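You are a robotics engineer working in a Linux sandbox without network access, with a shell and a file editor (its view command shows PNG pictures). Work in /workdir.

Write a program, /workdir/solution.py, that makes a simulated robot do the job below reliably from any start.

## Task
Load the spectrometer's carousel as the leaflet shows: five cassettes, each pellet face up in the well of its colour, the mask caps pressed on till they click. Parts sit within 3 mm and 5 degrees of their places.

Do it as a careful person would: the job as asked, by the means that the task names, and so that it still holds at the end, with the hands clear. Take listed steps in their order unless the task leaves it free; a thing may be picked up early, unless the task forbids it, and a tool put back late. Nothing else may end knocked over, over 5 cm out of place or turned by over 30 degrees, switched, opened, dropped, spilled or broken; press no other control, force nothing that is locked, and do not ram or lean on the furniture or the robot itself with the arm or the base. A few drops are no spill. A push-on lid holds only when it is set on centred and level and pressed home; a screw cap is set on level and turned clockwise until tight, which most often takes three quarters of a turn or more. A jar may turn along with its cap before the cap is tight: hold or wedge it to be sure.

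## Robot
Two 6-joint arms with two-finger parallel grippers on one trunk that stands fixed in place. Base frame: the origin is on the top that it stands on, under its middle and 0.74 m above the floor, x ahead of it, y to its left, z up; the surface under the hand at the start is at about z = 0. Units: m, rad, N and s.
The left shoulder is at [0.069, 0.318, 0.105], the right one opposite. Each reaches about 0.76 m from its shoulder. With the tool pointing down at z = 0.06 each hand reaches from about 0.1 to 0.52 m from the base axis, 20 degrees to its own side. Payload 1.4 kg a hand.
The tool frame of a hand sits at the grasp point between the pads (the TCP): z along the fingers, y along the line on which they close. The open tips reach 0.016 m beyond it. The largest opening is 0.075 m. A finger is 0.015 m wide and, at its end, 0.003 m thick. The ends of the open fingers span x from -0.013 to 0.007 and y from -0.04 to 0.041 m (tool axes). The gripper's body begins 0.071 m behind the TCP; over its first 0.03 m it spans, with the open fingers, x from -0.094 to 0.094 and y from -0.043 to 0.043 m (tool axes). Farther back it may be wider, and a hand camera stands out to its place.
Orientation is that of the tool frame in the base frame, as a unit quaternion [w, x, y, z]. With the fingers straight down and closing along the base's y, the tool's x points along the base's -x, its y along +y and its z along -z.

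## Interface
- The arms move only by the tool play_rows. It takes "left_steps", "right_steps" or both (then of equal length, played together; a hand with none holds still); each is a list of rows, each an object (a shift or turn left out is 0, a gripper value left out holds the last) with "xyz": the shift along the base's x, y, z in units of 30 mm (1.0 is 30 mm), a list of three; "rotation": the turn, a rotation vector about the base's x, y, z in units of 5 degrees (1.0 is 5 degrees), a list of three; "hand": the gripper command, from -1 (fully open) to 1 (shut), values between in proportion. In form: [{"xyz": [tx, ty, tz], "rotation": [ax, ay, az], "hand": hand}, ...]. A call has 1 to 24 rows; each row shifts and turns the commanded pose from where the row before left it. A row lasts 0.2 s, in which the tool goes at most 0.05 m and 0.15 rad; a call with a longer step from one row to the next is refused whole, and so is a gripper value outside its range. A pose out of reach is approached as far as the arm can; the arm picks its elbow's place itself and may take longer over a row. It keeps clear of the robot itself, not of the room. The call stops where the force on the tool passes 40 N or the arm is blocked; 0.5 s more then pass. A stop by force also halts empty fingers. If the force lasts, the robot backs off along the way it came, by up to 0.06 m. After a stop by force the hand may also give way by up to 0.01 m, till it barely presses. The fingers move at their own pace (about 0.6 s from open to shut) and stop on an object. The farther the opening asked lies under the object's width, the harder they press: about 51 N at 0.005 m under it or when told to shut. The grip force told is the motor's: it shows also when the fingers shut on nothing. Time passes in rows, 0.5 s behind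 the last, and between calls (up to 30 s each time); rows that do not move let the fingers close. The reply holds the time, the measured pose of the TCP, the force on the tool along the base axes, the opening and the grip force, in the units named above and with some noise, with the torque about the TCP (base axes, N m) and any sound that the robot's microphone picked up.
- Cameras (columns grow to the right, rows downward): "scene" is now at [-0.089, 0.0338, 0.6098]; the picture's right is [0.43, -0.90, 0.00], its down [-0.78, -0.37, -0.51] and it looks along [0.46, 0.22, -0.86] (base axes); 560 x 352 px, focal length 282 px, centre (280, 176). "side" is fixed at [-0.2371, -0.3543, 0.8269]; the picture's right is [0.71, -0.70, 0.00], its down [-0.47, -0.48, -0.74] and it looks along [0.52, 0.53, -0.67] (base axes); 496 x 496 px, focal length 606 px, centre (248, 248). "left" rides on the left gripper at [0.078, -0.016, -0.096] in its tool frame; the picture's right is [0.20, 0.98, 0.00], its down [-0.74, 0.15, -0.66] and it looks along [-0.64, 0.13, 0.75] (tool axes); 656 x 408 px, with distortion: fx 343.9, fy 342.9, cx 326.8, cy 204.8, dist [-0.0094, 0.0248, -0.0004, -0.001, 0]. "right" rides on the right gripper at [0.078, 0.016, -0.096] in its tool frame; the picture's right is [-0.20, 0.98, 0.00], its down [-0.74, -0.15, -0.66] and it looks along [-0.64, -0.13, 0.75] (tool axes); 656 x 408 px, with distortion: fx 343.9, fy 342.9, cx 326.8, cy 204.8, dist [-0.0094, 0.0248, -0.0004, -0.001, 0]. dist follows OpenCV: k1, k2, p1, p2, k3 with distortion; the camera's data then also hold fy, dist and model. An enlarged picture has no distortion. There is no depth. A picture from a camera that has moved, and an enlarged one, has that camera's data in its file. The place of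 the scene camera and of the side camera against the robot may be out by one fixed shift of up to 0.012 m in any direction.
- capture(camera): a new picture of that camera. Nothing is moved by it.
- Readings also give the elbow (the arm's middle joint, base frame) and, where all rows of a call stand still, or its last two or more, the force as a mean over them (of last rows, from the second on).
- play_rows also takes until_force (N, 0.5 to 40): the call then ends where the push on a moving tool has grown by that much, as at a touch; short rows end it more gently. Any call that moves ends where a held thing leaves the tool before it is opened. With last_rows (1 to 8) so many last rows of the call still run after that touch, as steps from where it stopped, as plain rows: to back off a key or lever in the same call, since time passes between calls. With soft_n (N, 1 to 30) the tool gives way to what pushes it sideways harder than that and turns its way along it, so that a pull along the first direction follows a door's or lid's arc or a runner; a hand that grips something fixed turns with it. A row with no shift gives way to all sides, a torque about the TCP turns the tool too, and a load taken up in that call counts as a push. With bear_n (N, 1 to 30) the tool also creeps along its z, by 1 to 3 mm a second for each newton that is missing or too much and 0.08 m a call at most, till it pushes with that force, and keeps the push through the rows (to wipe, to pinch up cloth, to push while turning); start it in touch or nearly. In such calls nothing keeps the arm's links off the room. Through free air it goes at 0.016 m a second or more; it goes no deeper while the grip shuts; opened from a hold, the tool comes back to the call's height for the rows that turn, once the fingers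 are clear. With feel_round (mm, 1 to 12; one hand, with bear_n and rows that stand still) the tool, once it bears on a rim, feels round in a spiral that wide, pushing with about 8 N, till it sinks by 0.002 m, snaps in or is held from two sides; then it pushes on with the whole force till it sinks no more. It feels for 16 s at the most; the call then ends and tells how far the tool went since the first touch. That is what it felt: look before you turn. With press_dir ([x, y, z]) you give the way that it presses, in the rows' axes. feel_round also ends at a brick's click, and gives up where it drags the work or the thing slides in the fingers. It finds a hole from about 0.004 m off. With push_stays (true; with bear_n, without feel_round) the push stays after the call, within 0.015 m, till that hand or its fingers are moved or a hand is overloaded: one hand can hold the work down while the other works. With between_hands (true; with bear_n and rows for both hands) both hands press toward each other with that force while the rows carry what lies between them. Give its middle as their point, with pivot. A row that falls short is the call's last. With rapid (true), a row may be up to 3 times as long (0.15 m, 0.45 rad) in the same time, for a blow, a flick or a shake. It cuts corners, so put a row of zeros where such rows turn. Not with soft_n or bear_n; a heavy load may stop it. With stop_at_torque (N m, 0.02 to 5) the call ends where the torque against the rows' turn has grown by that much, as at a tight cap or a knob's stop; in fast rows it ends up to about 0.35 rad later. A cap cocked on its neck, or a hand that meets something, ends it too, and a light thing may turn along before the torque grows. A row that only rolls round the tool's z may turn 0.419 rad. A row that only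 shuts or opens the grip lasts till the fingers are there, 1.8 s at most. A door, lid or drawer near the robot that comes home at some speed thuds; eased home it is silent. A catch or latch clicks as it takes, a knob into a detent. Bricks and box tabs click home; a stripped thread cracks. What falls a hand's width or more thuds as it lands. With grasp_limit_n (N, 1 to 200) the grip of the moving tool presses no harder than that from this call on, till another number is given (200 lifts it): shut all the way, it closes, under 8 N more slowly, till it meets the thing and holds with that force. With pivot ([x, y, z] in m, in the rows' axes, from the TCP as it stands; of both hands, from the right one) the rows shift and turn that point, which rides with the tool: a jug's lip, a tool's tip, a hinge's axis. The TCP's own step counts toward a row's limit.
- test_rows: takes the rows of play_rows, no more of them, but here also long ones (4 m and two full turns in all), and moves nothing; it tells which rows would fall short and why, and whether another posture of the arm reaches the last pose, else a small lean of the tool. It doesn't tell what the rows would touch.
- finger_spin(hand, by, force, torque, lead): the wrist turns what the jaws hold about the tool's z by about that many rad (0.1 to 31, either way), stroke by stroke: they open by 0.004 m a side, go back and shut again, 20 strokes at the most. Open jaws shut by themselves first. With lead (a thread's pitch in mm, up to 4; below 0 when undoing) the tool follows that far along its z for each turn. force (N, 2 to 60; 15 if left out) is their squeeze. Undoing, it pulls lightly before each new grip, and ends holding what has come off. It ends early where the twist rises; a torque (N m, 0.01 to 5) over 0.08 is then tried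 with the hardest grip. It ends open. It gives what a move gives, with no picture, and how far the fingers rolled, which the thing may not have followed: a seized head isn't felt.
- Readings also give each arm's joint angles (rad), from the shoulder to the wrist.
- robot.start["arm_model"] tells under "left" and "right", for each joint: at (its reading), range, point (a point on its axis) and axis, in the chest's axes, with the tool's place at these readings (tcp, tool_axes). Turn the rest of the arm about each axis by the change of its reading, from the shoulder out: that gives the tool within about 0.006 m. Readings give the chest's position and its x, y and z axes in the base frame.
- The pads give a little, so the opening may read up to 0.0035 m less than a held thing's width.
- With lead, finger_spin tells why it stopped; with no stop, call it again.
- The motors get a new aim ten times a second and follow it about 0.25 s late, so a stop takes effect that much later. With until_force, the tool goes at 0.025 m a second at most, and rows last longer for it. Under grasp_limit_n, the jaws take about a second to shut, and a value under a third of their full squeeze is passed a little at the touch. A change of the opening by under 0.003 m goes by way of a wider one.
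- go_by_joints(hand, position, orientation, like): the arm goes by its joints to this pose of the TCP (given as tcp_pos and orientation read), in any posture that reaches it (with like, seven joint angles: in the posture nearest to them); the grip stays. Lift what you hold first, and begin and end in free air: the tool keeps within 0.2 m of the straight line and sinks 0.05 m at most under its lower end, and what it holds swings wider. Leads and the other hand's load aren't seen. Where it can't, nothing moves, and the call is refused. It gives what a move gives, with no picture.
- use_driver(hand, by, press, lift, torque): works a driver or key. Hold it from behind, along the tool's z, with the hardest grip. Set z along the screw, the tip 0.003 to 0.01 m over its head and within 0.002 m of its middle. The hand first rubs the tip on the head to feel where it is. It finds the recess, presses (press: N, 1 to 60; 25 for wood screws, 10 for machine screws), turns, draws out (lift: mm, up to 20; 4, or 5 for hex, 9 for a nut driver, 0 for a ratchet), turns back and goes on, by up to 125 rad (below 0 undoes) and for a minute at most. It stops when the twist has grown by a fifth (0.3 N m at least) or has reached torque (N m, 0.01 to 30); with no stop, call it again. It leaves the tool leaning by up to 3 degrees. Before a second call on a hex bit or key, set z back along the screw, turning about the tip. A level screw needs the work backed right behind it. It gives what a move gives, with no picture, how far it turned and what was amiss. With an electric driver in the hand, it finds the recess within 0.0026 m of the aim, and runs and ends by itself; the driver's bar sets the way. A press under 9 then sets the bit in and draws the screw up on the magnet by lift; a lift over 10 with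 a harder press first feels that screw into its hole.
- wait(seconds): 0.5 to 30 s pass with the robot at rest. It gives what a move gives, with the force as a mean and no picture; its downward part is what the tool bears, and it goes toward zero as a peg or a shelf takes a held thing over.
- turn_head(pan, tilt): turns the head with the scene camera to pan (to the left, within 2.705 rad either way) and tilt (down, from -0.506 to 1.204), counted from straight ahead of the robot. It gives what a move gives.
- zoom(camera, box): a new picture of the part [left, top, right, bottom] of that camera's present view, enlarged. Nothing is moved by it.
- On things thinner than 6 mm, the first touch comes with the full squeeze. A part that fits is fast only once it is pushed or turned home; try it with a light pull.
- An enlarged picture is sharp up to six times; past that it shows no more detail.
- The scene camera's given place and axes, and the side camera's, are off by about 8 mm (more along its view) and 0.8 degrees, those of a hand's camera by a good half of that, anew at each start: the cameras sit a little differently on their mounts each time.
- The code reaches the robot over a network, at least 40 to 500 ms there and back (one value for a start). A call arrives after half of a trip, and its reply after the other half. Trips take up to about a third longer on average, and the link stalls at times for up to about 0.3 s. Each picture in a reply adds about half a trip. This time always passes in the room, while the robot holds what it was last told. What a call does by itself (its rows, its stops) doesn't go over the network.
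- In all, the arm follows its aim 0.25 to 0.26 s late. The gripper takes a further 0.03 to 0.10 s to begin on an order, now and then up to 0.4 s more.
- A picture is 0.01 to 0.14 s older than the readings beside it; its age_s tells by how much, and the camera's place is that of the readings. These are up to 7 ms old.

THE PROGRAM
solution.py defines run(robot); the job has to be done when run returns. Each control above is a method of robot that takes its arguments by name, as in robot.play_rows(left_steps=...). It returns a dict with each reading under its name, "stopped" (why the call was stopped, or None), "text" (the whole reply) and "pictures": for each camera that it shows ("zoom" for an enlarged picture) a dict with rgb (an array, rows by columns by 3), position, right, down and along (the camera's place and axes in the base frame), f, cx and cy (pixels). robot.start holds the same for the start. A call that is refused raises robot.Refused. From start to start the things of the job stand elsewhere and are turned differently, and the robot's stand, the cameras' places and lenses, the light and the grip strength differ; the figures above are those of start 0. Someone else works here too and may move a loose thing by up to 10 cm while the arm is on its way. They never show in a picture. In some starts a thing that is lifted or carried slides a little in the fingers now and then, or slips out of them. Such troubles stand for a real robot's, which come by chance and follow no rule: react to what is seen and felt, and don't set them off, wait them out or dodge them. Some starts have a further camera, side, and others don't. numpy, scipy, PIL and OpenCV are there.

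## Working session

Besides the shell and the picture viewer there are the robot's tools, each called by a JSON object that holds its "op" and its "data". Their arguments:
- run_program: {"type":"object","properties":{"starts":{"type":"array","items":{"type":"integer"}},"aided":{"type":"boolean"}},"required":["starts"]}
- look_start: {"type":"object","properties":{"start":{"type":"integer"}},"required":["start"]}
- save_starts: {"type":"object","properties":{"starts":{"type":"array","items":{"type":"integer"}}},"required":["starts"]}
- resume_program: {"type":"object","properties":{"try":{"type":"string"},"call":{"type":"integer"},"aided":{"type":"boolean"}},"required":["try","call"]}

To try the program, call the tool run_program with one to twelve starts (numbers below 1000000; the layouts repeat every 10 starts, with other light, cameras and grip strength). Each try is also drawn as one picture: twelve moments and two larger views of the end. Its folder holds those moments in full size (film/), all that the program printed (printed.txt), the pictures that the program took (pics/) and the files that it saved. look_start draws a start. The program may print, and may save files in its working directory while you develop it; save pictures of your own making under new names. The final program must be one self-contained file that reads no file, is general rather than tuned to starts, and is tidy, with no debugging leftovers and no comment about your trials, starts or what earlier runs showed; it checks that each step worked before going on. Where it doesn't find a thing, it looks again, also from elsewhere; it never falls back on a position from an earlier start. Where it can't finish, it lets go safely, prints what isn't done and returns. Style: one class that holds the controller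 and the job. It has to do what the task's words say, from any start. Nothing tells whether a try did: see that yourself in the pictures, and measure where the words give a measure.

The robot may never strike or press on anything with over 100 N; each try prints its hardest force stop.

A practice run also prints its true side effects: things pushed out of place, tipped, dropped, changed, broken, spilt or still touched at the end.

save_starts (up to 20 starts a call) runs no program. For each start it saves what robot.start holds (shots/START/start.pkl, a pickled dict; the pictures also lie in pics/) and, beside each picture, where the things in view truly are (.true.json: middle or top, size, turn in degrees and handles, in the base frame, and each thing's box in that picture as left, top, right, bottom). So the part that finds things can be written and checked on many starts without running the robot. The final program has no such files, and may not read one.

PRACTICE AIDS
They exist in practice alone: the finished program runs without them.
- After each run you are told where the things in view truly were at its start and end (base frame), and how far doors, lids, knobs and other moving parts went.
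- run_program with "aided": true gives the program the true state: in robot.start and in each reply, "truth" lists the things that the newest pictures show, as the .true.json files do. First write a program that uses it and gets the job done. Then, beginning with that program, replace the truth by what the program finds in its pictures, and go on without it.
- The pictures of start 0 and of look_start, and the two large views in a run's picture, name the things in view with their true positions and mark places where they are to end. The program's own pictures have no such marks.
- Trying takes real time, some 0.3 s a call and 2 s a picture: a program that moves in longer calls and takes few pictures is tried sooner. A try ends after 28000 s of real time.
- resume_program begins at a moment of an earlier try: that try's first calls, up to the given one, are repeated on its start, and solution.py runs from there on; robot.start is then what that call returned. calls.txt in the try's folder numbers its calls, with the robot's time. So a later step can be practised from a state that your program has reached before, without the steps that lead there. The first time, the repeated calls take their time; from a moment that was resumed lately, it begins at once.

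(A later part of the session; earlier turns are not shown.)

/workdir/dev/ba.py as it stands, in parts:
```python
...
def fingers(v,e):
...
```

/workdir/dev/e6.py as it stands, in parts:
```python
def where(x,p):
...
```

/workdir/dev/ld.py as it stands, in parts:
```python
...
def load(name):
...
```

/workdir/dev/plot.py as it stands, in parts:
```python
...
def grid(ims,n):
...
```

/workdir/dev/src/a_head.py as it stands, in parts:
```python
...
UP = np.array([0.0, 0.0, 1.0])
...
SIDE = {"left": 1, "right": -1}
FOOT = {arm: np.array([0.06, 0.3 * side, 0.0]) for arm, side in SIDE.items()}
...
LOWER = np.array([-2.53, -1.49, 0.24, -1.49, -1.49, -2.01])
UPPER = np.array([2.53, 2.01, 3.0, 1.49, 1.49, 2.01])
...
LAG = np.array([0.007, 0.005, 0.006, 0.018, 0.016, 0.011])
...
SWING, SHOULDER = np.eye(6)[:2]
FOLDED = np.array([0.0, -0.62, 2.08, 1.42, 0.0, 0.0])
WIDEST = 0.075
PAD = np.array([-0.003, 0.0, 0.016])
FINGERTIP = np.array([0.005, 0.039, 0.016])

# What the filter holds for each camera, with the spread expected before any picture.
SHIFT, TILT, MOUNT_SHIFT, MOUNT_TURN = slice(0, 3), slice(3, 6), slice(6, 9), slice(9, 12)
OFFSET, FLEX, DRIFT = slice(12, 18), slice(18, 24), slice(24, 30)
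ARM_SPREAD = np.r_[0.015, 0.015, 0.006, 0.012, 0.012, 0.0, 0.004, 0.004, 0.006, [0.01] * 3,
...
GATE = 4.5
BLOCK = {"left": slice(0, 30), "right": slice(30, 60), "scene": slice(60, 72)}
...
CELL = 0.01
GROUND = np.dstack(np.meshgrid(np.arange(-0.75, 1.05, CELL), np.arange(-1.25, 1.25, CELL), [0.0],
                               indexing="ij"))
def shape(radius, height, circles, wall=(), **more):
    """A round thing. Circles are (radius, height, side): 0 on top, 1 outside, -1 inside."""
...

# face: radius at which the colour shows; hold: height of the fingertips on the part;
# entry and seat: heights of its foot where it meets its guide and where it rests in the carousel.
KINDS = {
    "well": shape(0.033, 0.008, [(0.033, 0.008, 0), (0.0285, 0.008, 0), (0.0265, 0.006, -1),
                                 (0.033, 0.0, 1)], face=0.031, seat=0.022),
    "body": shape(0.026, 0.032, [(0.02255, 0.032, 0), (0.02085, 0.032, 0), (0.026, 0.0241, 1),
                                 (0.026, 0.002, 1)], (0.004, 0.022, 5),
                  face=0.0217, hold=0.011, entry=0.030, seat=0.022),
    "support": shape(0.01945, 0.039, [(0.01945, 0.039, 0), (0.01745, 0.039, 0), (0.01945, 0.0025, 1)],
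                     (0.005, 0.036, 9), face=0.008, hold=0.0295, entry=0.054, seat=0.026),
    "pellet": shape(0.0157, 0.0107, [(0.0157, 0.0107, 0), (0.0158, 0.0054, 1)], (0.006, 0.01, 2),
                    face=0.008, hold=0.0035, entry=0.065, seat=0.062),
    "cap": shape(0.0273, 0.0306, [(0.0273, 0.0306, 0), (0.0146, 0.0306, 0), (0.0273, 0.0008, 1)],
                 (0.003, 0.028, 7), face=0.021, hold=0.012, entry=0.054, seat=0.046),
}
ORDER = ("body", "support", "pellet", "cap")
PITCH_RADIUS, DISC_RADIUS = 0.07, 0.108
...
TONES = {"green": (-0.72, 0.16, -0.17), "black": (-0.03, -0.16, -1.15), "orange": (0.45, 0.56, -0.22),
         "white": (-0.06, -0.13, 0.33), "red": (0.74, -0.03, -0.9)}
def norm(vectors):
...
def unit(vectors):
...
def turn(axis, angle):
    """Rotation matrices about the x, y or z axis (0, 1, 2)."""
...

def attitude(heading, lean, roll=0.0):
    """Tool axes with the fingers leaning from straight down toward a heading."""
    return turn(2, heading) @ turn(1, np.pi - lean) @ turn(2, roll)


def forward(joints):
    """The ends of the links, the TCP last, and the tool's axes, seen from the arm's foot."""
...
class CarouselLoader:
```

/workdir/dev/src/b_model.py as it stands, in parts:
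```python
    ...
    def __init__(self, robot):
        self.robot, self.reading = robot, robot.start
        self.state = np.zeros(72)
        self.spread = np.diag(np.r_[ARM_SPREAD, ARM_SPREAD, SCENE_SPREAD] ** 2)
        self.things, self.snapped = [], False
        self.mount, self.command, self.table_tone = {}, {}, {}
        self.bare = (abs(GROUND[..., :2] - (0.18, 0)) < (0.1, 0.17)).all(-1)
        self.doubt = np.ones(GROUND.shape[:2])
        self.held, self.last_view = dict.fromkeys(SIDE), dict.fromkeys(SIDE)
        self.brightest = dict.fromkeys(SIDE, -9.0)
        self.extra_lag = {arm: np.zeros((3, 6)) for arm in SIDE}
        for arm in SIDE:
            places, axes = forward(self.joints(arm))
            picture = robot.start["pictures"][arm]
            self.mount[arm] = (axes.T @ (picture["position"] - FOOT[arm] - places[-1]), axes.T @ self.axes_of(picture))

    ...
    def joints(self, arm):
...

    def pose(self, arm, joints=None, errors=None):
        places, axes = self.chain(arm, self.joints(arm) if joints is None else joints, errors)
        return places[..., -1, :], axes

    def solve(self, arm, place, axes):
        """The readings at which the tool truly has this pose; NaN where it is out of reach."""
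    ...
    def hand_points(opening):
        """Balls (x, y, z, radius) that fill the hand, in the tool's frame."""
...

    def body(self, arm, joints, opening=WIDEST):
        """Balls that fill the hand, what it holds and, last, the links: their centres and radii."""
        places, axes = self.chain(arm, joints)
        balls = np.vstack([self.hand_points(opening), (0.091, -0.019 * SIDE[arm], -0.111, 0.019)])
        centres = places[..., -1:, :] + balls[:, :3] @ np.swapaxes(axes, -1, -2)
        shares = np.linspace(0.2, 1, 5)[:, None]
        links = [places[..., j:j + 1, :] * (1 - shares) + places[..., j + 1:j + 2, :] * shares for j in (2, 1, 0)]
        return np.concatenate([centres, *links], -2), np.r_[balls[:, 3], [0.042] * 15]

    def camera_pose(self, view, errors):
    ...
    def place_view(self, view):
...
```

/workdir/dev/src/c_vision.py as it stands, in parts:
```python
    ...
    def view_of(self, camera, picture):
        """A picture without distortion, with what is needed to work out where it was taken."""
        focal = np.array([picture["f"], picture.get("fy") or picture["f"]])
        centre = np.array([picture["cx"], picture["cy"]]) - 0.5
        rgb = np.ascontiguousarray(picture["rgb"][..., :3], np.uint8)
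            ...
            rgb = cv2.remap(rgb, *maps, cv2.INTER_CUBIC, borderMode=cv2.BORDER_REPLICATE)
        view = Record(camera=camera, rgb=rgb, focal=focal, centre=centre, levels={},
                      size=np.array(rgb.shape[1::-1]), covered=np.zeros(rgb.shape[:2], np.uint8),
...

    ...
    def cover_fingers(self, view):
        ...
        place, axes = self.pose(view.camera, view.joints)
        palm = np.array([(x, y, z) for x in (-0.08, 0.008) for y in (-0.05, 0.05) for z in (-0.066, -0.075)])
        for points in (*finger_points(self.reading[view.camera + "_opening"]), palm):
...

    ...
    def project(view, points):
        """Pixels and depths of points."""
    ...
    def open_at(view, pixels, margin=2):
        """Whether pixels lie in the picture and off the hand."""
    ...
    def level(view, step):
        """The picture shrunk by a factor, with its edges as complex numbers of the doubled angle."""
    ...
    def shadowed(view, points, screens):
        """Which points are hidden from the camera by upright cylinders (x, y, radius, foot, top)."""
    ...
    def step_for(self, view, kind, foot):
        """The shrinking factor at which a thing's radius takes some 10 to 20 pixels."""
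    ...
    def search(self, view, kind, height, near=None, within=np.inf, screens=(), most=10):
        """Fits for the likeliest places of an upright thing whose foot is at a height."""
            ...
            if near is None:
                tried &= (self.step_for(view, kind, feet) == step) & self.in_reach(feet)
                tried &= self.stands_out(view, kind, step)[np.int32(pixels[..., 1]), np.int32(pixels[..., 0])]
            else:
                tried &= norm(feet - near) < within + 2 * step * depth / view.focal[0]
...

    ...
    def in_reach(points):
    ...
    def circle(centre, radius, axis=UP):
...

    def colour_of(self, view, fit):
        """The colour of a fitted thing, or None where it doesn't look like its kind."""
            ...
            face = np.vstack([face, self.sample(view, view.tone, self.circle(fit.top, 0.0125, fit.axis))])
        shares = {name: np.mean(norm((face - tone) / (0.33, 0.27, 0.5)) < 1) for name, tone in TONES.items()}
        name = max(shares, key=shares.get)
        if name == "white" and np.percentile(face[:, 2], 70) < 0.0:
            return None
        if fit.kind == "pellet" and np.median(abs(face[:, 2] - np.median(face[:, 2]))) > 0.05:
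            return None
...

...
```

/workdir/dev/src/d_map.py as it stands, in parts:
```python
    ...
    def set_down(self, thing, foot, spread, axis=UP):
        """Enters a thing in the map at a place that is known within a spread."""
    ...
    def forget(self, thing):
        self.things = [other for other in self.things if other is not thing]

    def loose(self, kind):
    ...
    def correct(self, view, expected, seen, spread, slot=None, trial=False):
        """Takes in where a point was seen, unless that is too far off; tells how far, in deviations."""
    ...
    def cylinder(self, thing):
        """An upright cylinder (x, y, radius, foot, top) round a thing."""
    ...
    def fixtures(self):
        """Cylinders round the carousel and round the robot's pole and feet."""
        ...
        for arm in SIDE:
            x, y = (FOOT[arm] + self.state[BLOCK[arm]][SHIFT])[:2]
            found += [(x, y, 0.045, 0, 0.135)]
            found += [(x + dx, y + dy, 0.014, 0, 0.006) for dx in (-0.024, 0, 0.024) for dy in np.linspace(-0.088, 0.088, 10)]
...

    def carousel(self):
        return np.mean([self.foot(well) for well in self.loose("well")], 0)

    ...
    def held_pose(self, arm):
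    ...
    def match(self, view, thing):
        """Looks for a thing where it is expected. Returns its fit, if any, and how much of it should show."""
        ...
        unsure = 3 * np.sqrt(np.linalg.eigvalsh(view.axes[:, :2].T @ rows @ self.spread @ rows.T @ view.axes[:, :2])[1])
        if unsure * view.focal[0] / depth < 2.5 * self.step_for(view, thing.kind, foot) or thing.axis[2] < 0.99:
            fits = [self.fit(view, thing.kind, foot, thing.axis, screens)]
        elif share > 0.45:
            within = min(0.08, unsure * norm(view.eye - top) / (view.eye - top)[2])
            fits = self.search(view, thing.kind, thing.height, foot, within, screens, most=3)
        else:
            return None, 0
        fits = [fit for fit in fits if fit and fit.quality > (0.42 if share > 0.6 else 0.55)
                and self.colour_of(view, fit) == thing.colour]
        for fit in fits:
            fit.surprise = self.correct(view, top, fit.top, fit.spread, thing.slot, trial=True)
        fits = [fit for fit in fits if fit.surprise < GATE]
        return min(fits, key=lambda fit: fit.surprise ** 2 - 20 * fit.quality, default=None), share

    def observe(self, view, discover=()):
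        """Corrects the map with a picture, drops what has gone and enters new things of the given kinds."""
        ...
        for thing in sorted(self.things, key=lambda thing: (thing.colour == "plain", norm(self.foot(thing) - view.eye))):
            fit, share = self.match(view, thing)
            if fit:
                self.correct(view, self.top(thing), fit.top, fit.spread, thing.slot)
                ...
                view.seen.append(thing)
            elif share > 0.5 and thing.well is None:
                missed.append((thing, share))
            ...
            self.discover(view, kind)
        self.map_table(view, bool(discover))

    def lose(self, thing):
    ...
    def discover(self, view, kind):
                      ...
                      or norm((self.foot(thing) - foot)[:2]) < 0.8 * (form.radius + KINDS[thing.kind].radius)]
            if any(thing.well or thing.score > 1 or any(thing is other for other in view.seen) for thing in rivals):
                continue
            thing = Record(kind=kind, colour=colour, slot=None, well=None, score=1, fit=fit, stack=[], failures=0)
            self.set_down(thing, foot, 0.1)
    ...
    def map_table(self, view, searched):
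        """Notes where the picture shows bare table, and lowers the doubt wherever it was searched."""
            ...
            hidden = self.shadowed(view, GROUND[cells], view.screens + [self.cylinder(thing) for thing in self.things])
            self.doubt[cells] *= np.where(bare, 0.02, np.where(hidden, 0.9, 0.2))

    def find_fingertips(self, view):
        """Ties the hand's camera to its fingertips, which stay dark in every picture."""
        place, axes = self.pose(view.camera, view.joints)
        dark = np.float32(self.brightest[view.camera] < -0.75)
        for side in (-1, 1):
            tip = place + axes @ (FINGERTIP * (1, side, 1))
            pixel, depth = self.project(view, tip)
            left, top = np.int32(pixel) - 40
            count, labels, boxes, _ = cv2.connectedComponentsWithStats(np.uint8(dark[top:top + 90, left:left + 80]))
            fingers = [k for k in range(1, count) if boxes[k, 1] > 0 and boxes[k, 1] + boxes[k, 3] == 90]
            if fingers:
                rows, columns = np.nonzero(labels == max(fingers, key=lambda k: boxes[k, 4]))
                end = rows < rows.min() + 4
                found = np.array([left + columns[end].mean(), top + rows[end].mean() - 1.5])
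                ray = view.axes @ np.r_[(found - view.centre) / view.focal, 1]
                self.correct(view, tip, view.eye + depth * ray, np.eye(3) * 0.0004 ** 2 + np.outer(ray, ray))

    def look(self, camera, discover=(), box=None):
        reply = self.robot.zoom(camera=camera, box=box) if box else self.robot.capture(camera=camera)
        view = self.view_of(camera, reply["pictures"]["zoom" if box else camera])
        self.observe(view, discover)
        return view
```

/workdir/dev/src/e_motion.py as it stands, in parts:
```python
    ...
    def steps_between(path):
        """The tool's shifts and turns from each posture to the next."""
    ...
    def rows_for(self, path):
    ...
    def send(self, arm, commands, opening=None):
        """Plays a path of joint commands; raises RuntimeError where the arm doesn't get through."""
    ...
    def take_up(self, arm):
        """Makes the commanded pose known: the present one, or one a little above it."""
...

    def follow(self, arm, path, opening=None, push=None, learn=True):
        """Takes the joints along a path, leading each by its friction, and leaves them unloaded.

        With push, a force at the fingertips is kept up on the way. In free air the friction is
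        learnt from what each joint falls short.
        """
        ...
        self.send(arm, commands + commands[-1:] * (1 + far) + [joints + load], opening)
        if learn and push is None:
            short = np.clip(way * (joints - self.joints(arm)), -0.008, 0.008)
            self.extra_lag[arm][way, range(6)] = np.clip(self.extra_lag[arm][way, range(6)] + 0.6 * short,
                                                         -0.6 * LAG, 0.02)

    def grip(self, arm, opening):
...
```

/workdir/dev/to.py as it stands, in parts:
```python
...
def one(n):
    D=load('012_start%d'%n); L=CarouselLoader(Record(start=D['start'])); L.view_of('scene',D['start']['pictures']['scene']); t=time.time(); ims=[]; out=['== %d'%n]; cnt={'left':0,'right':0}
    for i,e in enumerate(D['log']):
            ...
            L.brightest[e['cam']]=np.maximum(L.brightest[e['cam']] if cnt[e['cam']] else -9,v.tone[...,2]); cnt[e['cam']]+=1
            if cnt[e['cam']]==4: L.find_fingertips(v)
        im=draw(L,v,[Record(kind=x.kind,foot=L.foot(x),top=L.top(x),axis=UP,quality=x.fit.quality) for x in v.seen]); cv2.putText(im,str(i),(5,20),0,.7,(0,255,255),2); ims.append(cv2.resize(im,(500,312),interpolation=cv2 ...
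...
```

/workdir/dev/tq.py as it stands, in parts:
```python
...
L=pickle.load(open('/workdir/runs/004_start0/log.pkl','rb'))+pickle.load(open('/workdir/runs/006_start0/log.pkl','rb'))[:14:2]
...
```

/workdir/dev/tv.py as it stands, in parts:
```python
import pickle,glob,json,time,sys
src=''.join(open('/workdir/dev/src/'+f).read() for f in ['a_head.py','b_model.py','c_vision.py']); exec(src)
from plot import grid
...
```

View /tmp/a.png

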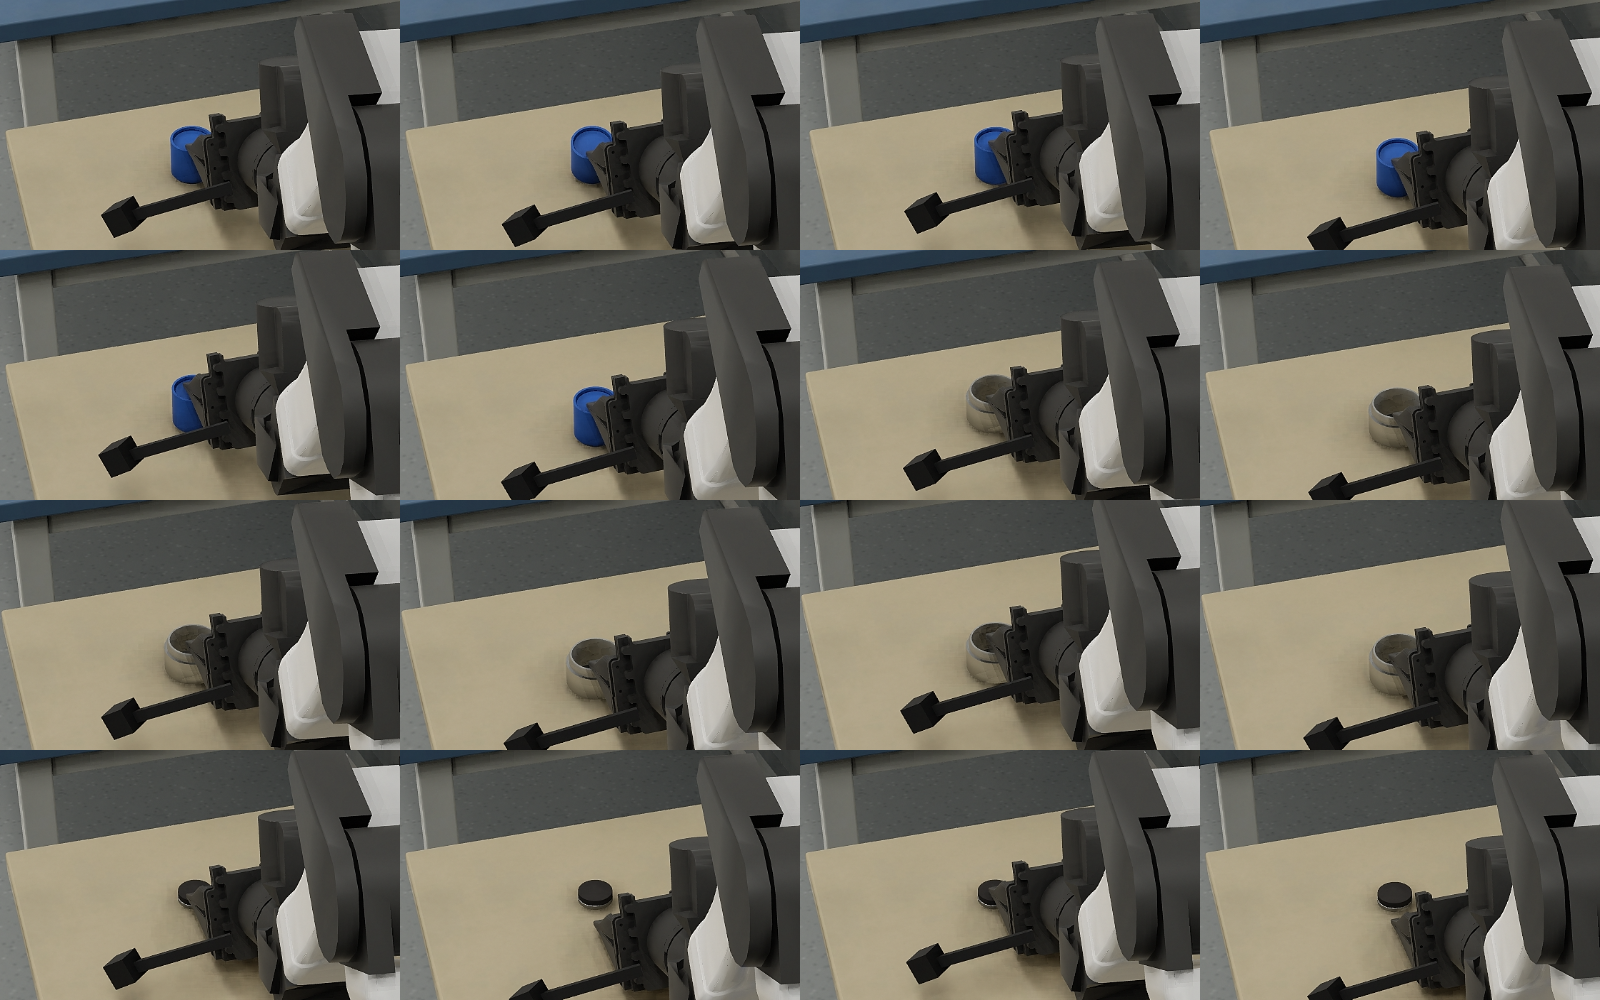

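```bash
cd /workdir; grep -h -i -m3 "fall short\|would\|reach" runs/011*/printed.txt runs/00[5-7]*/printed.txt | cut -c1-400 | head; cat dev/tq.py | head -20; cd dev; python3 - <<'E'
from ld import *
np.set_printoptions(precision=3)
print(forward(FOLDED)[0], FOLDED[1:4].sum())
D=pickle.load(open('/workdir/shots/0/start.pkl','rb')); L=CarouselLoader(Record(start=D))
for t in np.linspace(0,1,6):
    q=L.joints('left')*(1-t)+t*FOLDED; q[0]=0; c,r=L.body('left',q); print(t,(c[:,2]-r).min().round(3),(norm(c[:,:2]-FOOT['left'][:2])+r).max().round(3))
print(len(r))
E
```

```text
  | left hand out of reach, approached as far as the arm can: row 1 (row 1: the arm would meet the robot's body; short by 0.004 m and 0.0 rad)
  | left hand out of reach, approached as far as the arm can: row 1 (row 1: the arm would meet the robot's body; short by 0.015 m and 0.087 rad)
  | left hand out of reach, approached as far as the arm can: row 4 (row 4: the arm would meet the robot's body; short by 0.003 m and 0.0 rad)
  | left hand out of reach, approached as far as the arm can: row 19 (row 19: the arm would meet the robot's body; short by 0.004 m and 0.017 rad)
import pickle,numpy as np
from base0 import *
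np.set_printoptions(precision=2,suppress=True,linewidth=180)
L=pickle.load(open('/workdir/runs/004_start0/log.pkl','rb'))+pickle.load(open('/workdir/runs/006_start0/log.pkl','rb'))[:14:2]
def jac(h,a):
    p,R=fk(h,a); J=np.zeros((6,6))
    for j in range(6):
        b=a.copy(); b[j]+=1e-5; p2,R2=fk(h,b); J[:3,j]=(p2-p)/1e-5; J[3:,j]=Rot.from_matrix(R2@R.T).as_rotvec()/1e-5
    return J
E=[];Tq=[];A=[]
for e in L:
    r=e['r']; q=canon('left',r['left_joint angles']); c=ik('left',*e['cmd']['left'])
    if abs(c-q).max()>.05: continue
    E.append(c-q); Tq.append(jac('left',q).T@np.r_[r['left_ft_force'],r['left_torque']]); A.append((fk('left',q)[0]-r['left_tcp_pos'])*1e3)
E=np.array(E);Tq=np.array(Tq); print(np.mean(A,0),np.std(A,0))
for j in range(6):
    k,b=np.polyfit(E[:,j],Tq[:,j],1); print(j,k,b,(Tq[:,j]-k*E[:,j]-b).std(), Tq[:,j].std())
print(np.c_[E*1e3,Tq])
[[ 0.02   0.     0.105]
 [-0.133  0.     0.32 ]
 [ 0.103  0.     0.407]
 [ 0.123  0.     0.335]
 [ 0.123  0.     0.335]
 [ 0.123  0.     0.163]] 2.88
0.0 0.09 0.456
0.2 0.115 0.416
0.4 0.116 0.369
0.6000000000000001 0.115 0.318
0.8 0.111 0.266
1.0 0.106 0.216
147
```

```bash
cd /workdir; grep -l test_rows runs/*/solution.py | head; grep -h -B2 -A3 "test_rows" runs/00*/solution.py | cut -c1-260 | head -30; head -c 1500 runs/003*/printed.txt
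```

```text
runs/002_start0/solution.py
runs/008_start0/solution.py
    print(r['text'], r['pictures'].keys())
    print(dir(robot))
    r=robot.test_rows(left_steps=[{'xyz':[0,0,1]},{'xyz':[20,0,1]}])
    print(r)
--
            P=[(np.array([.06+rs[0],.3,.15]),R)]+[(np.array([.06+r,.3,z]),R) for r in rs]; rows=[]; a,A=p0,R0
            for p,R in P: rows.append({'xyz':((p-a)/.03).tolist(),'rotation':(Rot.from_matrix(R@A.T).as_rotvec()/np.radians(5)).tolist()}); a,A=p,R
            t=robot.test_rows(left_steps=rows)['text']; import re
            m=re.search(r'row (\d+): ([^;]*)',t); o.append((z,round(rs[-1],3),(round(([9]+rs)[int(m.group(1))-1],3),m.group(2)[:30]) if m else 'ok'))
        print(phi,th,o)
    print(t)
y 1 (np.float64(0.07296924884559708), array([ 0.54886734,  0.32526695,  2.02011441, -1.46303075, -1.43545135,
       -1.79864314]))
  | right joints allow a turn about the tool's z of: [3.665, -0.175]
(array([15.4,  4.8, -7.7]), array([-1.38,  4.06, -1.15])) [ 0.543       0.36        1.995      -1.431      -1.41379633 -1.765     ] [7.3, 1.4, -0.9]
  | right joints allow a turn about the tool's z of: [3.665, -0.175]
(array([12.1,  3.8, -6.7]), array([-0.82,  2.42, -0.7 ])) 0.0748
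  | right joints allow a turn about the tool's z of: [3.665, -0.175]
(array([ 7.3,  1.1, -0.5]), array([ 0.32,  0.52, -0.72])) 0.0001
y -1 (np.float64(0.09348074332962364), array([ 0.53201838,  0.39033753,  1.80700194, -1.44251926, -1.39834852,
        1.47077439]))
  | right joints allow a turn about the tool's z of: [0.524, -3.142]
(array([-8.2, -2.9, -3. ]), array([-0.24, -1.88,  1.03])) [ 0.538       0.367       1.834      -1.442      -1.42079633  1.438     ] [-8.2, -1.6, -2.3]
  | right joints allow a turn about the tool's z of: [0.524, -3.142]
(array([-8.2, -2.8, -2.2]), array([-0.7 , -0.72,  1.2 ])) 0.0746
  | right joints allow a turn about the tool's z of: [0.524, -3.142]
(array([-7.8, -2.6, -2.4]), array([-0.81, -0.41,  1.09])) 0.0
x 1 (np.float64(0.11654921369963667), array([ 0.54305203,  0.26352142,  1.97313406, -1.40970546, -1.41945079,
       -0.17246624]))
  | right joints allow a turn about the tool's z of: [2.094, -1.745]
(array([ 4.5,  2.1, -6.1]), array([-0.94,  2.01,  0.14])) [ 0.5
```

```bash
cd /workdir; grep -h -i "short" runs/002*/printed.txt runs/008*/printed.txt | cut -c1-700 | head -5; grep -h "robot's" runs/008*/printed.txt | tail -3 | cut -c1-600; grep -h -i snap runs/009*/printed.txt | cut -c1-400 | head -3
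```

```text
left hand out of reach, approached as far as the arm can: row 2 (row 2: joint 4 at its end (1 is at the shoulder); short by 0.007 m and 0.0 rad)
{'stopped': None, 'text': 'left hand would fall short: row 1, 2 (row 1: joint 4 at its end (1 is at the shoulder); short by 0.03 m and 0.0 rad; no clear posture reaches the last pose from here)', 'left hand would fall short': 'row 1, 2 (row 1: joint 4 at its end (1 is at the shoulder); short by 0.03 m and 0.0 rad; no clear posture reaches the last pose from here)', 'truth': [{'name': 'cassette body', 'centre': [0.195, 0.449, 0.016], 'size': [0.052, 0.052, 0.032], 'yaw': 84.0, 'tilt': 0, 'foot_top_z': [0.0, 0.032]}, {'name': 'pellet support', 'centre': [0.309, 0.548, 0.02], 'size': [0.039, 0.039, 0.039], 'yaw': -110.0, 'tilt': 0, 'foot_top_z': [0.0, 0.039]}, {'name': 'red ore pellet', 'centre
left hand would fall short: row 1 (row 1: joint 4 at its end (1 is at the shoulder); short by 0.002 m and 0.07 rad; another posture of the arm reaches the last pose)
-1.57 -0.3 [(0.02, np.float64(0.05), (np.float64(0.112), "the arm would meet the robot's")), (0.12, np.float64(0.1), (np.float64(0.1), "the arm would meet the robot's"))]
-1.57 0 [(0.02, np.float64(0.05), (np.float64(0.125), "the arm would meet the robot's")), (0.12, np.float64(0.1), (np.float64(0.1), "the arm would meet the robot's"))]
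-1.57 0.35 [(0.02, np.float64(0.05), (np.float64(0.125), "the arm would meet the robot's")), (0.12, np.float64(0.125), 'ok')]
  | heard: snap
```

```bash
cd /workdir/dev/src; python3 - <<'E'
import re
def sub(f,a,b,n=1):
    s=open(f).read(); assert a in s,(f,a); open(f,'w').write(s.replace(a,b,n))
# head
sub('a_head.py','''FINGERTIP = np.array([0.005, 0.039, 0.016])
''','''FINGERTIP = np.array([0.005, 0.039, 0.016])
LEANS = np.arange(-0.6, 1.05, 0.1)
HEADINGS = np.radians(np.arange(-120, 121, 10))
CRUISE = 0.058
''')
sub('a_head.py','''# face: radius at which the colour shows; hold: height of the fingertips on the part;
# entry and seat: heights of its foot where it meets its guide and where it rests in the carousel.''',
'''# face: radius at which the colour shows; hold: height of the fingertips on the part; drag: the push
# (N) under which it slides without tipping; entries and seat: heights of its foot in the carousel
# where it meets a guide and where it rests.''')
sub('a_head.py','hold=0.011, entry=0.030,','hold=0.011, drag=0.4, entries=[0.030],')
sub('a_head.py','hold=0.0295, entry=0.054,','hold=0.0295, drag=1.0, entries=[0.054],')
sub('a_head.py','hold=0.0035, entry=0.065,','hold=0.0035, drag=2.5, entries=[0.065],')
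sub('a_head.py','hold=0.012, entry=0.054,','hold=0.012, drag=2.0, entries=[0.067, 0.054],')
# model
sub('b_model.py','''        self.things, self.snapped = [], False
        self.mount, self.command, self.table_tone = {}, {}, {}''','''        self.things, self.shunned, self.calibrated, self.snapped = [], [], [], False
        self.mount, self.command, self.table_tone = {}, {}, {}''')
sub('b_model.py','''        self.doubt = np.ones(GROUND.shape[:2])
''','''        self.doubt, self.inland = np.ones(self.bare.shape), np.zeros(self.bare.shape)
''')
sub('b_model.py','shares = np.linspace(0.2, 1, 5)[:, None]','shares = np.linspace(1, 0.2, 5)[:, None]')
sub('b_model.py','''    def pose(self, arm, joints=None''','''    def base(self, arm):
        return FOOT[arm] + self.state[BLOCK[arm]][SHIFT]

    def polar(self, arm, points):
        """The bearing and the distance of points from an arm's base."""
        away = points - self.base(arm)
        return np.arctan2(away[..., 1], away[..., 0]), norm(away[..., :2])

    def pose(self, arm, joints=None''')
# vision
sub('c_vision.py','''    def colour_of(self, view, fit):''','''    def colour_of(self, view, fit, slack=1.0):''')
sub('c_vision.py','/ (0.33, 0.27, 0.5)) < 1) for','/ (0.33, 0.27, 0.5)) < slack) for')
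sub('c_vision.py','''        name = max(shares, key=shares.get)
''','''        name = min(TONES, key=lambda name: np.median(norm((face - TONES[name]) / (0.33, 0.27, 0.5))))
''')
sub('c_vision.py','np.median(face[:, 2]))) > 0.05:','np.median(face[:, 2]))) > 0.09 * slack:')
sub('c_vision.py','''                tried &= (self.step_for(view, kind, feet) == step) & self.in_reach(feet)
''','''                tried &= (self.step_for(view, kind, feet) == step) & self.in_reach(feet)
                tried &= view.focus is None or norm(feet - view.focus) < 0.15
''')
sub('c_vision.py','centre=centre, levels={},','centre=centre, levels={}, focus=None,')
sub('c_vision.py','''for y in (-0.05, 0.05) for z in (-0.066, -0.075)])''','''for y in (-0.05, 0.05) for z in (-0.07, -0.075)])''')
# map
sub('d_map.py','''        self.things = [other for other in self.things if other is not thing]
''','''        if thing in self.things:
            self.things.remove(thing)
''')
sub('d_map.py','''            x, y = (FOOT[arm] + self.state[BLOCK[arm]][SHIFT])[:2]
''','''            x, y, _ = self.base(arm)
''')
sub('d_map.py','''        if unsure * view.focal[0] / depth < 2.5 * self.step_for(view, thing.kind, foot) or thing.axis[2] < 0.99:
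            fits = [self.fit(view, thing.kind, foot, thing.axis, screens)]
        elif share > 0.45:
            within = min(0.08, unsure * norm(view.eye - top) / (view.eye - top)[2])
            fits = self.search(view, thing.kind, thing.height, foot, within, screens, most=3)
        else:
            return None, 0
        fits = [fit for fit in fits if fit and fit.quality > (0.42 if share > 0.6 else 0.55)
                and self.colour_of(view, fit) == thing.colour]
        for fit in fits:
            fit.surprise = self.correct(view, top, fit.top, fit.spread, thing.slot, trial=True)
        fits = [fit for fit in fits if fit.surprise < GATE]
        return min(fits, key=lambda fit: fit.surprise ** 2 - 20 * fit.quality, default=None), share
''','''        vague = unsure * view.focal[0] / depth > 2.5 * self.step_for(view, thing.kind, foot)
        if vague and share < 0.45:
            return None, 0
        fits = [self.fit(view, thing.kind, foot, thing.axis, screens)]
        if vague:
            within = min(0.08, unsure * norm(view.eye - top) / (view.eye - top)[2])
            fits += self.search(view, thing.kind, thing.height, foot, within, screens, most=3)
        fits = [fit for fit in fits if fit and fit.quality > (0.42 if share > 0.6 else 0.55)
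                and self.colour_of(view, fit, 1.4) == thing.colour]
        for fit in fits:
            fit.surprise = self.correct(view, top, fit.top, fit.spread, thing.slot, trial=True)
        fits = [fit for fit in fits if fit.surprise < GATE]
        plain = unsure < form.radius and view.focal[0] * form.radius / depth > 10
        return min(fits, key=lambda fit: fit.surprise ** 2 - 20 * fit.quality, default=None), share * plain
''')
sub('d_map.py','''            fit, share = self.match(view, thing)
''','''            fit, share = self.match(view, thing) if not thing.well or thing is thing.well.stack[-1] else (None, 0)
''')
sub('d_map.py','''            elif share > 0.5 and thing.well is None:''','''            elif share > 0.5 and not thing.well and not thing.stack:''')
sub('d_map.py','''thing.score > 1 or any(thing is other for other in view.seen) for''','''thing.stack or thing.score > 1 or thing in view.seen for''')
sub('d_map.py','Record(kind=kind, colour=colour, slot=None, well=None,','Record(slot=None, kind=kind, colour=colour, well=None,')
sub('d_map.py','''        self.map_table(view, bool(discover))
''','''        self.map_table(view, bool(discover) and view.focus is None)
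''')
sub('d_map.py','''            self.doubt[cells] *= np.where(bare, 0.02, np.where(hidden, 0.9, 0.2))
''','''            self.doubt[cells] *= np.where(bare, 0.02, np.where(hidden, 0.9, 0.2))
        unknown = cv2.morphologyEx(np.uint8(~self.bare & ~self.taken() & ~self.near_base()), cv2.MORPH_OPEN,
                                   cv2.getStructuringElement(cv2.MORPH_ELLIPSE, (9, 9)))
        inside, outside = (cv2.distanceTransform(mask, cv2.DIST_L2, 5) for mask in (unknown, 1 - unknown))
        self.inland = CELL * (inside - outside)

    def taken(self):
        """The cells that known things stand on."""
        mask = np.zeros(self.bare.shape, np.uint8)
        for x, y, radius, foot, _ in self.obstacles():
            if foot < 0.03:
                cv2.circle(mask, self.cell(np.array([x, y]))[::-1], int(radius / CELL), 1, -1)
        return mask > 0

    def near_base(self):
        return np.minimum(*(self.polar(arm, GROUND)[1] for arm in SIDE)) < 0.23

    @staticmethod
    def cell(points):
        at = np.clip(np.rint((points[..., :2] - GROUND[0, 0, :2]) / CELL), 0, np.array(GROUND.shape[:2]) - 1)
        return tuple(np.moveaxis(at.astype(int), -1, 0))
''')
sub('d_map.py','''    def carousel(self):''','''    def obstacles(self, spared=()):
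        return self.fixtures() + [self.cylinder(thing) for thing in self.things if thing not in spared]

    def carousel(self):''')
sub('d_map.py','''    def look(self, camera, discover=(), box=None):
        reply = self.robot.zoom(camera=camera, box=box) if box else self.robot.capture(camera=camera)
        view = self.view_of(camera, reply["pictures"]["zoom" if box else camera])
        self.observe(view, discover)
''','''    def picture(self, camera, box=None):
        reply = self.robot.zoom(camera=camera, box=box) if box else self.robot.capture(camera=camera)
        return self.view_of(camera, reply["pictures"]["zoom" if box else camera])

    def look(self, camera, discover=(), box=None, focus=None):
        """Takes a picture into the map; with a focus, new things are sought only round that point."""
        view = self.picture(camera, box)
        view.focus = focus
        self.observe(view, discover)
''')
sub('d_map.py','''    def find_fingertips(self, view):
        """Ties the hand's camera to its fingertips, which stay dark in every picture."""
        place, axes = self.pose(view.camera, view.joints)
        dark = np.float32(self.brightest[view.camera] < -0.75)
''','''    def find_fingertips(self, views):
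        """Ties the hand's camera to its fingertips, which stay dark in every picture."""
        view, dark = views[-1], np.max([view.tone[..., 2] for view in views], 0) < -0.75
        place, axes = self.pose(view.camera, view.joints)
''')
sub('b_model.py','''        self.brightest = dict.fromkeys(SIDE, -9.0)
''','')
# motion
sub('e_motion.py','''        if learn and push is None:
            short = np.clip(way * (joints - self.joints(arm)), -0.008, 0.008)
            self.extra_lag[arm][way, range(6)] = np.clip(self.extra_lag[arm][way, range(6)] + 0.6 * short,
                                                         -0.6 * LAG, 0.02)
''','''        if learn:
            short = np.clip(way * (joints - self.joints(arm)), -0.008, 0.008)
            self.extra_lag[arm][way, range(6)] = np.clip(self.extra_lag[arm][way, range(6)] + 0.5 * short,
                                                         -0.6 * LAG, 0.02)
''')
sub('e_motion.py','push=None, learn=True','push=None, learn=False')
sub('e_motion.py','''With push, a force at the fingertips is kept up on the way. In free air the friction is
        learnt from what each joint falls short.''','''With push, a force at the fingertips is kept up on the way. With learn, the friction is
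        corrected by what each joint falls short.''')
E
cat >> e_motion.py <<'E'

    def check_way(self, arm, path):
        """Raises RuntimeError where the robot says that it would be in its own way on a path."""
        picked = [path[k] for k in np.unique(np.linspace(0, len(path) - 1, 24).astype(int))]
        reply = self.robot.test_rows(**{arm + "_steps": self.rows_for([self.command[arm], *picked])})
        if "hand would fall short" in reply["text"]:
            raise RuntimeError(reply["text"])

    def eased(self, corners):
        """Postures along a path with corners, a row apart, spaced for a gentle start and end."""
        fine = np.vstack([np.linspace(first, last, 16) for first, last in zip(corners, corners[1:])])
        shifts, turns = self.steps_between(fine)
        rows = np.r_[0, np.cumsum(np.maximum(norm(shifts) / 0.036, norm(turns) / 0.105) + 1e-9)]
        counts = np.arange(1, int(rows[-1]) + 4)
        times = np.cumsum(np.minimum(1, np.minimum(counts / 2, counts[::-1] / 3)))
        return np.array([np.interp(times / times[-1] * rows[-1], rows, joint) for joint in fine.T]).T

    def raised(self, arm, joints, heights):
        """Postures with the tool higher by these heights: straight up, or else by the shoulder alone."""
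        place, axes = self.pose(arm, joints)
        reach, heights = self.polar(arm, place)[1], np.reshape(heights, (-1, 1))
        straight = self.solve(arm, place + heights * UP, np.tile(axes, (len(heights), 1, 1)))
        if reach < 0.5 and np.isfinite(straight).all():
            return straight
        return joints - SHOULDER * heights / max(reach - 0.02, 0.1)

    def headroom(self, arm, joints, floor=CRUISE):
        """How far the hand, with what it holds, has to rise to be above a height."""
        centres, radii = self.body(arm, joints)
        return floor - (centres[:-5, 2] - radii[:-5]).min()

    def rise(self, arm, floor=CRUISE, opening=None):
        height = self.headroom(arm, self.joints(arm), floor)
        if height > 0.004:
            self.follow(arm, self.raised(arm, self.joints(arm), np.r_[0.003, np.linspace(0, height, 6)[1:]]), opening)

    def settle(self, arm, point, target, tolerance, ahead=0.0):
        """Brings a point of the tool to a target with the shoulder and the wrist.

        With ahead, only the wrist moves: it aims so that lowering the shoulder by about that angle
        will bring the point there. Returns the angle that is then left.
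        """
        for tries_left in range(5, -1, -1):
            joints = self.joints(arm) + ahead * SHOULDER
            place, axes = self.pose(arm, joints)
            jacobian, step = self.jacobian(arm, joints, point)[:, (1, 3, 4)], np.zeros(6)
            step[[1, 3, 4]] = np.linalg.solve(jacobian.T @ jacobian + 0.04 ** 2 * np.eye(3),
                                              jacobian.T @ (target - place - axes @ point))
            if ahead:
                ahead, step[1] = ahead + step[1], 0
            if norm(jacobian @ step[[1, 3, 4]]) < tolerance or not tries_left:
                return ahead
            self.follow(arm, [self.joints(arm) + step], learn=True)
E
cat > f_plan.py <<'E'

    # ---------------------------------------------------------------- planning

    def gaps(self, arm, joints, opening, cylinders):
        """For each posture: the gap to known things, to ground never seen bare, and the lowest height."""
        centres, radii = self.body(arm, joints, opening)
        centres, radii, upper_arm = centres[:, :-2], radii[:-2], centres[:, None, -5:]
        cylinders = np.array(cylinders)
        near = (cylinders[:, :2] + cylinders[:, 2:3] > centres[..., :2].min((0, 1)) - 0.07).all(1)
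        near &= (cylinders[:, :2] - cylinders[:, 2:3] < centres[..., :2].max((0, 1)) + 0.07).all(1)
        x, y, radius, foot, top = np.float32(cylinders[near]).T
        east, north, high = np.float32(np.moveaxis(centres, -1, 0)[..., None])
        known = np.maximum(np.hypot(east - x, north - y) - radius, np.maximum(foot - high, high - top))
        known = (known.min(-1, initial=1) - radii - 0.003 * (radii > 0)).min(-1)
        own = (norm(centres[:, :-13, None] - upper_arm).min(-1) - radii[:-13]).min(-1) - 0.03
        unknown = (centres[..., 2] / 6 - self.inland[self.cell(centres)] - radii).min(-1)
        return np.minimum(known, own), unknown, (centres[..., 2] - radii - 0.003 * (radii > 0)).min(-1)

    def risks(self, arm, joints, opening, cylinders):
        """What speaks against each of some postures at a part; infinite where one can't be taken."""
        costs, valid = np.full(len(joints), np.inf), np.isfinite(joints).all(-1)
        if valid.any():
            joints = joints[valid]
            known, unknown, lowest = self.gaps(arm, joints, opening, cylinders)
            cost = 5 * np.exp(-known / 0.004) + 40 * np.clip(0.02 - unknown, 0, 0.1)
            cost += np.exp(-np.minimum(joints - LOWER, UPPER - joints) / 0.1).sum(-1)
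            for other, shunned in self.shunned:
                cost += 3 * (other == arm) * np.exp(-(norm(joints - shunned) / 0.3) ** 2)
            costs[valid] = np.where((known > 0.0005) & (lowest > 0.001), cost, np.inf)
        return costs

    @staticmethod
    def hold_at(part, lean):
        """Where an upright part's foot and axis lie in the frame of a tool that grips it at a lean."""
        axis = attitude(0, lean).T @ UP
        across = np.interp(lean, (-0.6, 0.35, 1.0), (-0.007, -0.003, 0.002))
        corner = min((x - across) * axis[0] for x in (-0.01, 0.005))
        return Record(part=part, lean=lean, axis=axis, aside=False,
                      foot=np.array([across, 0, PAD[2]]) - (KINDS[part.kind].hold - corner) * axis)

    def stance(self, arm, hold, foot, cylinders):
        """The best posture and opening for a hand whose part stands upright at a place, or None."""
        side = unit(np.cross(np.cross(hold.axis, (0, 1, 0)), hold.axis))
        axes = turn(2, self.polar(arm, foot)[0] + HEADINGS) @ np.array([np.cross(side, hold.axis), side, hold.axis])
        joints, found = self.solve(arm, foot - axes @ hold.foot, axes), []
        for margin, extra in ((0.007, 0), (0.0035, 1.5)):
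            opening = 2 * (KINDS[hold.part.kind].radius + margin)
            costs = self.risks(arm, joints, opening, cylinders) + 0.7 * HEADINGS ** 2 + extra
            if np.isfinite(costs.min()):
                found.append(Record(arm=arm, hold=hold, opening=opening, cost=costs.min(), joints=joints[costs.argmin()]))
        return self.cheapest(found)

    @staticmethod
    def cheapest(plans):
        return min(filter(None, plans), key=lambda plan: plan.cost, default=None)

    def main_arm(self):
        return min(SIDE, key=lambda arm: self.polar(arm, self.carousel())[1])

    def placing(self, hold, well):
        foot = np.r_[self.foot(well)[:2], KINDS[hold.part.kind].seat]
        return self.stance(self.main_arm(), hold, foot, self.obstacles([well, hold.part, *well.stack]))

    def plan(self, part, well=None, spared=()):
        """The cheapest way to take up a part: for a well, for setting it aside, or failing that to drag it nearer."""
        main, cylinders, plans = self.main_arm(), self.obstacles([part, *spared]), []
        holds = [self.hold_at(part, lean) for lean in LEANS]
        placings = [well and self.placing(hold, well) for hold in holds]
        detour = 4 + min((placing.cost + 3 * (placing.hold.lean - 0.33) ** 2 for placing in placings if placing), default=0)
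        for arm in SIDE:
            for hold, placing in zip(holds, placings):
                grasp = self.stance(arm, hold, self.foot(part), cylinders)
                if grasp:
                    direct = placing.cost + 30 * max(0, hold.lean - 0.55, 0.1 - hold.lean) if placing else np.inf
                    grasp.aside, grasp.stroke = arm != main or direct > detour, None
                    grasp.cost += 3 * (hold.lean - 0.33) ** 2 + (detour + 2 * (arm != main) if grasp.aside else direct)
                    plans.append(grasp)
        return self.cheapest(plans) or self.cheapest(self.plan_drag(arm, part, cylinders) for arm in SIDE)

    def plan_drag(self, arm, part, cylinders):
        """A stroke that draws a far part toward the arm with the shut fingers on its top, or None."""
        form, top = KINDS[part.kind], self.top(part)
        bearing, reach = self.polar(arm, top)
        if reach < 0.62:
            return None
        x, y, radius, foot, _ = np.array(cylinders).T[..., None]
        length, plans = np.clip(reach - 0.63, 0.02, 0.04), []
        poses = [attitude(bearing + heading, lean, roll) for heading in np.arange(-0.5, 0.51, 0.1)
                 for lean in np.arange(1.05, 1.36, 0.05) for roll in (-np.pi / 2, np.pi / 2)]
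        axes = np.array(poses)
        for veer in (0, -0.35, 0.35, -0.7, 0.7):
            way = -turn(2, bearing + veer)[:, 0]
            lane = top + np.linspace(0.3, 1, 4)[:, None] * length * way
            if ((np.hypot(lane[:, 0] - x, lane[:, 1] - y) < radius + form.radius + 0.002) & (foot < 0.03)).any():
                continue
            for beyond in (0.01, 0.005, 0.0, -0.005, -0.01):
                first = top - beyond * way
                ends = [self.solve(arm, tip - axes @ PAD, axes) for tip in (first, first + length * way)]
                costs = sum(self.risks(arm, joints, 0, cylinders) for joints in ends) / 2
                costs += 20 + abs(veer) - 300 * beyond + 4 * (1 + axes[:, 2, 2])
                if np.isfinite(costs.min()):
                    plans.append(Record(arm=arm, hold=Record(part=part), opening=0, cost=costs.min(),
                                        joints=ends[0][costs.argmin()], stroke=length * way))
        return self.cheapest(plans)

    def plan_clearing(self, part, depth=2):
        """A plan for a neighbour that keeps the hand from a part, or None."""
        others = [thing for kind in ORDER for thing in self.loose(kind) if thing is not part]
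        others = sorted(others, key=lambda thing: norm(self.foot(thing) - self.foot(part)))[:6]
        others = [thing for thing in others if norm(self.foot(thing) - self.foot(part)) < 0.2]
        blockers = [thing for thing in others if self.plan(part, spared=[thing])]
        if not blockers and self.plan(part, spared=others):
            blockers = others
        plan = self.cheapest(self.plan(thing) for thing in blockers)
        if not plan and depth > 1:
            plan = self.cheapest(self.plan_clearing(thing, depth - 1) for thing in blockers[:3])
        return plan

    def plan_aside(self, arm):
        """A stance that sets the held part on free table where the main arm takes it easily, or None."""
        main, hold, cylinders = self.main_arm(), self.held[arm], self.obstacles()
        room = CELL * cv2.distanceTransform(np.uint8(self.bare & ~self.taken()), cv2.DIST_L2, 5)
        costs = 40 * np.maximum(0, 0.075 - room) + 1.5 * norm(GROUND - self.pose(arm)[0]) + norm(GROUND - self.carousel())
        costs += 10 * np.maximum(0, abs(self.polar(main, GROUND)[1] - 0.38) - 0.12)
        costs[room < KINDS[hold.part.kind].radius + 0.008], plans = np.inf, []
        for _ in range(60):
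            spot, cost = GROUND.reshape(-1, 3)[costs.argmin()], costs.min()
            if len(plans) == 6 or np.isinf(cost):
                break
            costs[norm(GROUND - spot) < 0.04] = np.inf
            stance = self.stance(arm, hold, spot, cylinders)
            again = stance and self.cheapest(self.stance(main, self.hold_at(hold.part, lean), spot, cylinders)
                                             for lean in (0.2, 0.4))
            if again:
                stance.cost, stance.foot = stance.cost + again.cost + cost, spot
                plans.append(stance)
        return self.cheapest(plans)

    def route(self, arm, goal, opening):
        """A path of postures to a goal that keeps clear of the things, by way of higher or more folded ones."""
        start, cylinders = self.joints(arm), self.obstacles()
        options = [[start, goal], [start, np.r_[goal[0], start[1:]], goal], [start, np.r_[start[0], goal[1:]], goal]]
        for height in (0.02, 0.04, 0.08):
            first, last = (self.raised(arm, joints, height)[0] for joints in (start, goal))
            options += [[start, first, goal], [start, last, goal], [start, first, last, goal]]
        for share in (0.3, 0.6, 1.0):
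            first, last = (joints + share * (FOLDED - joints) * (1 - SWING) for joints in (start, goal))
            options += [[start, first, goal], [start, last, goal], [start, first, last, goal]]
        plans = []
        for corners in options:
            path = self.eased(corners)
            fine = np.vstack([start, path, (path[1:] + path[:-1]) / 2, goal])
            known, unknown, lowest = self.gaps(arm, fine, opening, cylinders)
            if known.min() > min(0.003, known[0] - 0.001) and ((fine >= LOWER - 0.04) & (fine <= UPPER + 0.04)).all():
                cost = 0.1 * len(path) + 10 * np.exp(-known / 0.006).mean() + 10 * np.exp(-known.min() / 0.006)
                cost += 200 * np.clip(0.02 - unknown, 0, 0.1).mean() + 100 * np.clip(0.02 - unknown, 0, 0.1).max()
                plans.append(Record(path=path, cost=cost + 300 * max(0, CRUISE - 0.008 - lowest.min())))
        return [plan.path for plan in sorted(plans, key=lambda plan: plan.cost)]

    def make_room(self, arm, postures):
        """Folds the other arm and swings it to where it keeps clear of some postures of this one."""
        other = next(other for other in SIDE if other != arm)
        centres, radii = self.body(arm, np.array(postures))
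        now = self.joints(other)

        def gap(joints):
            balls, sizes = self.body(other, joints)
            return (norm(centres[:, radii > 0, None] - balls[::3]) - radii[radii > 0, None] - sizes[::3]).min()

        if abs(now - FOLDED)[1:].max() > 0.1 or gap(now) < 0.05:
            swings = SIDE[other] * np.arange(-0.4, 2.3, 0.2)
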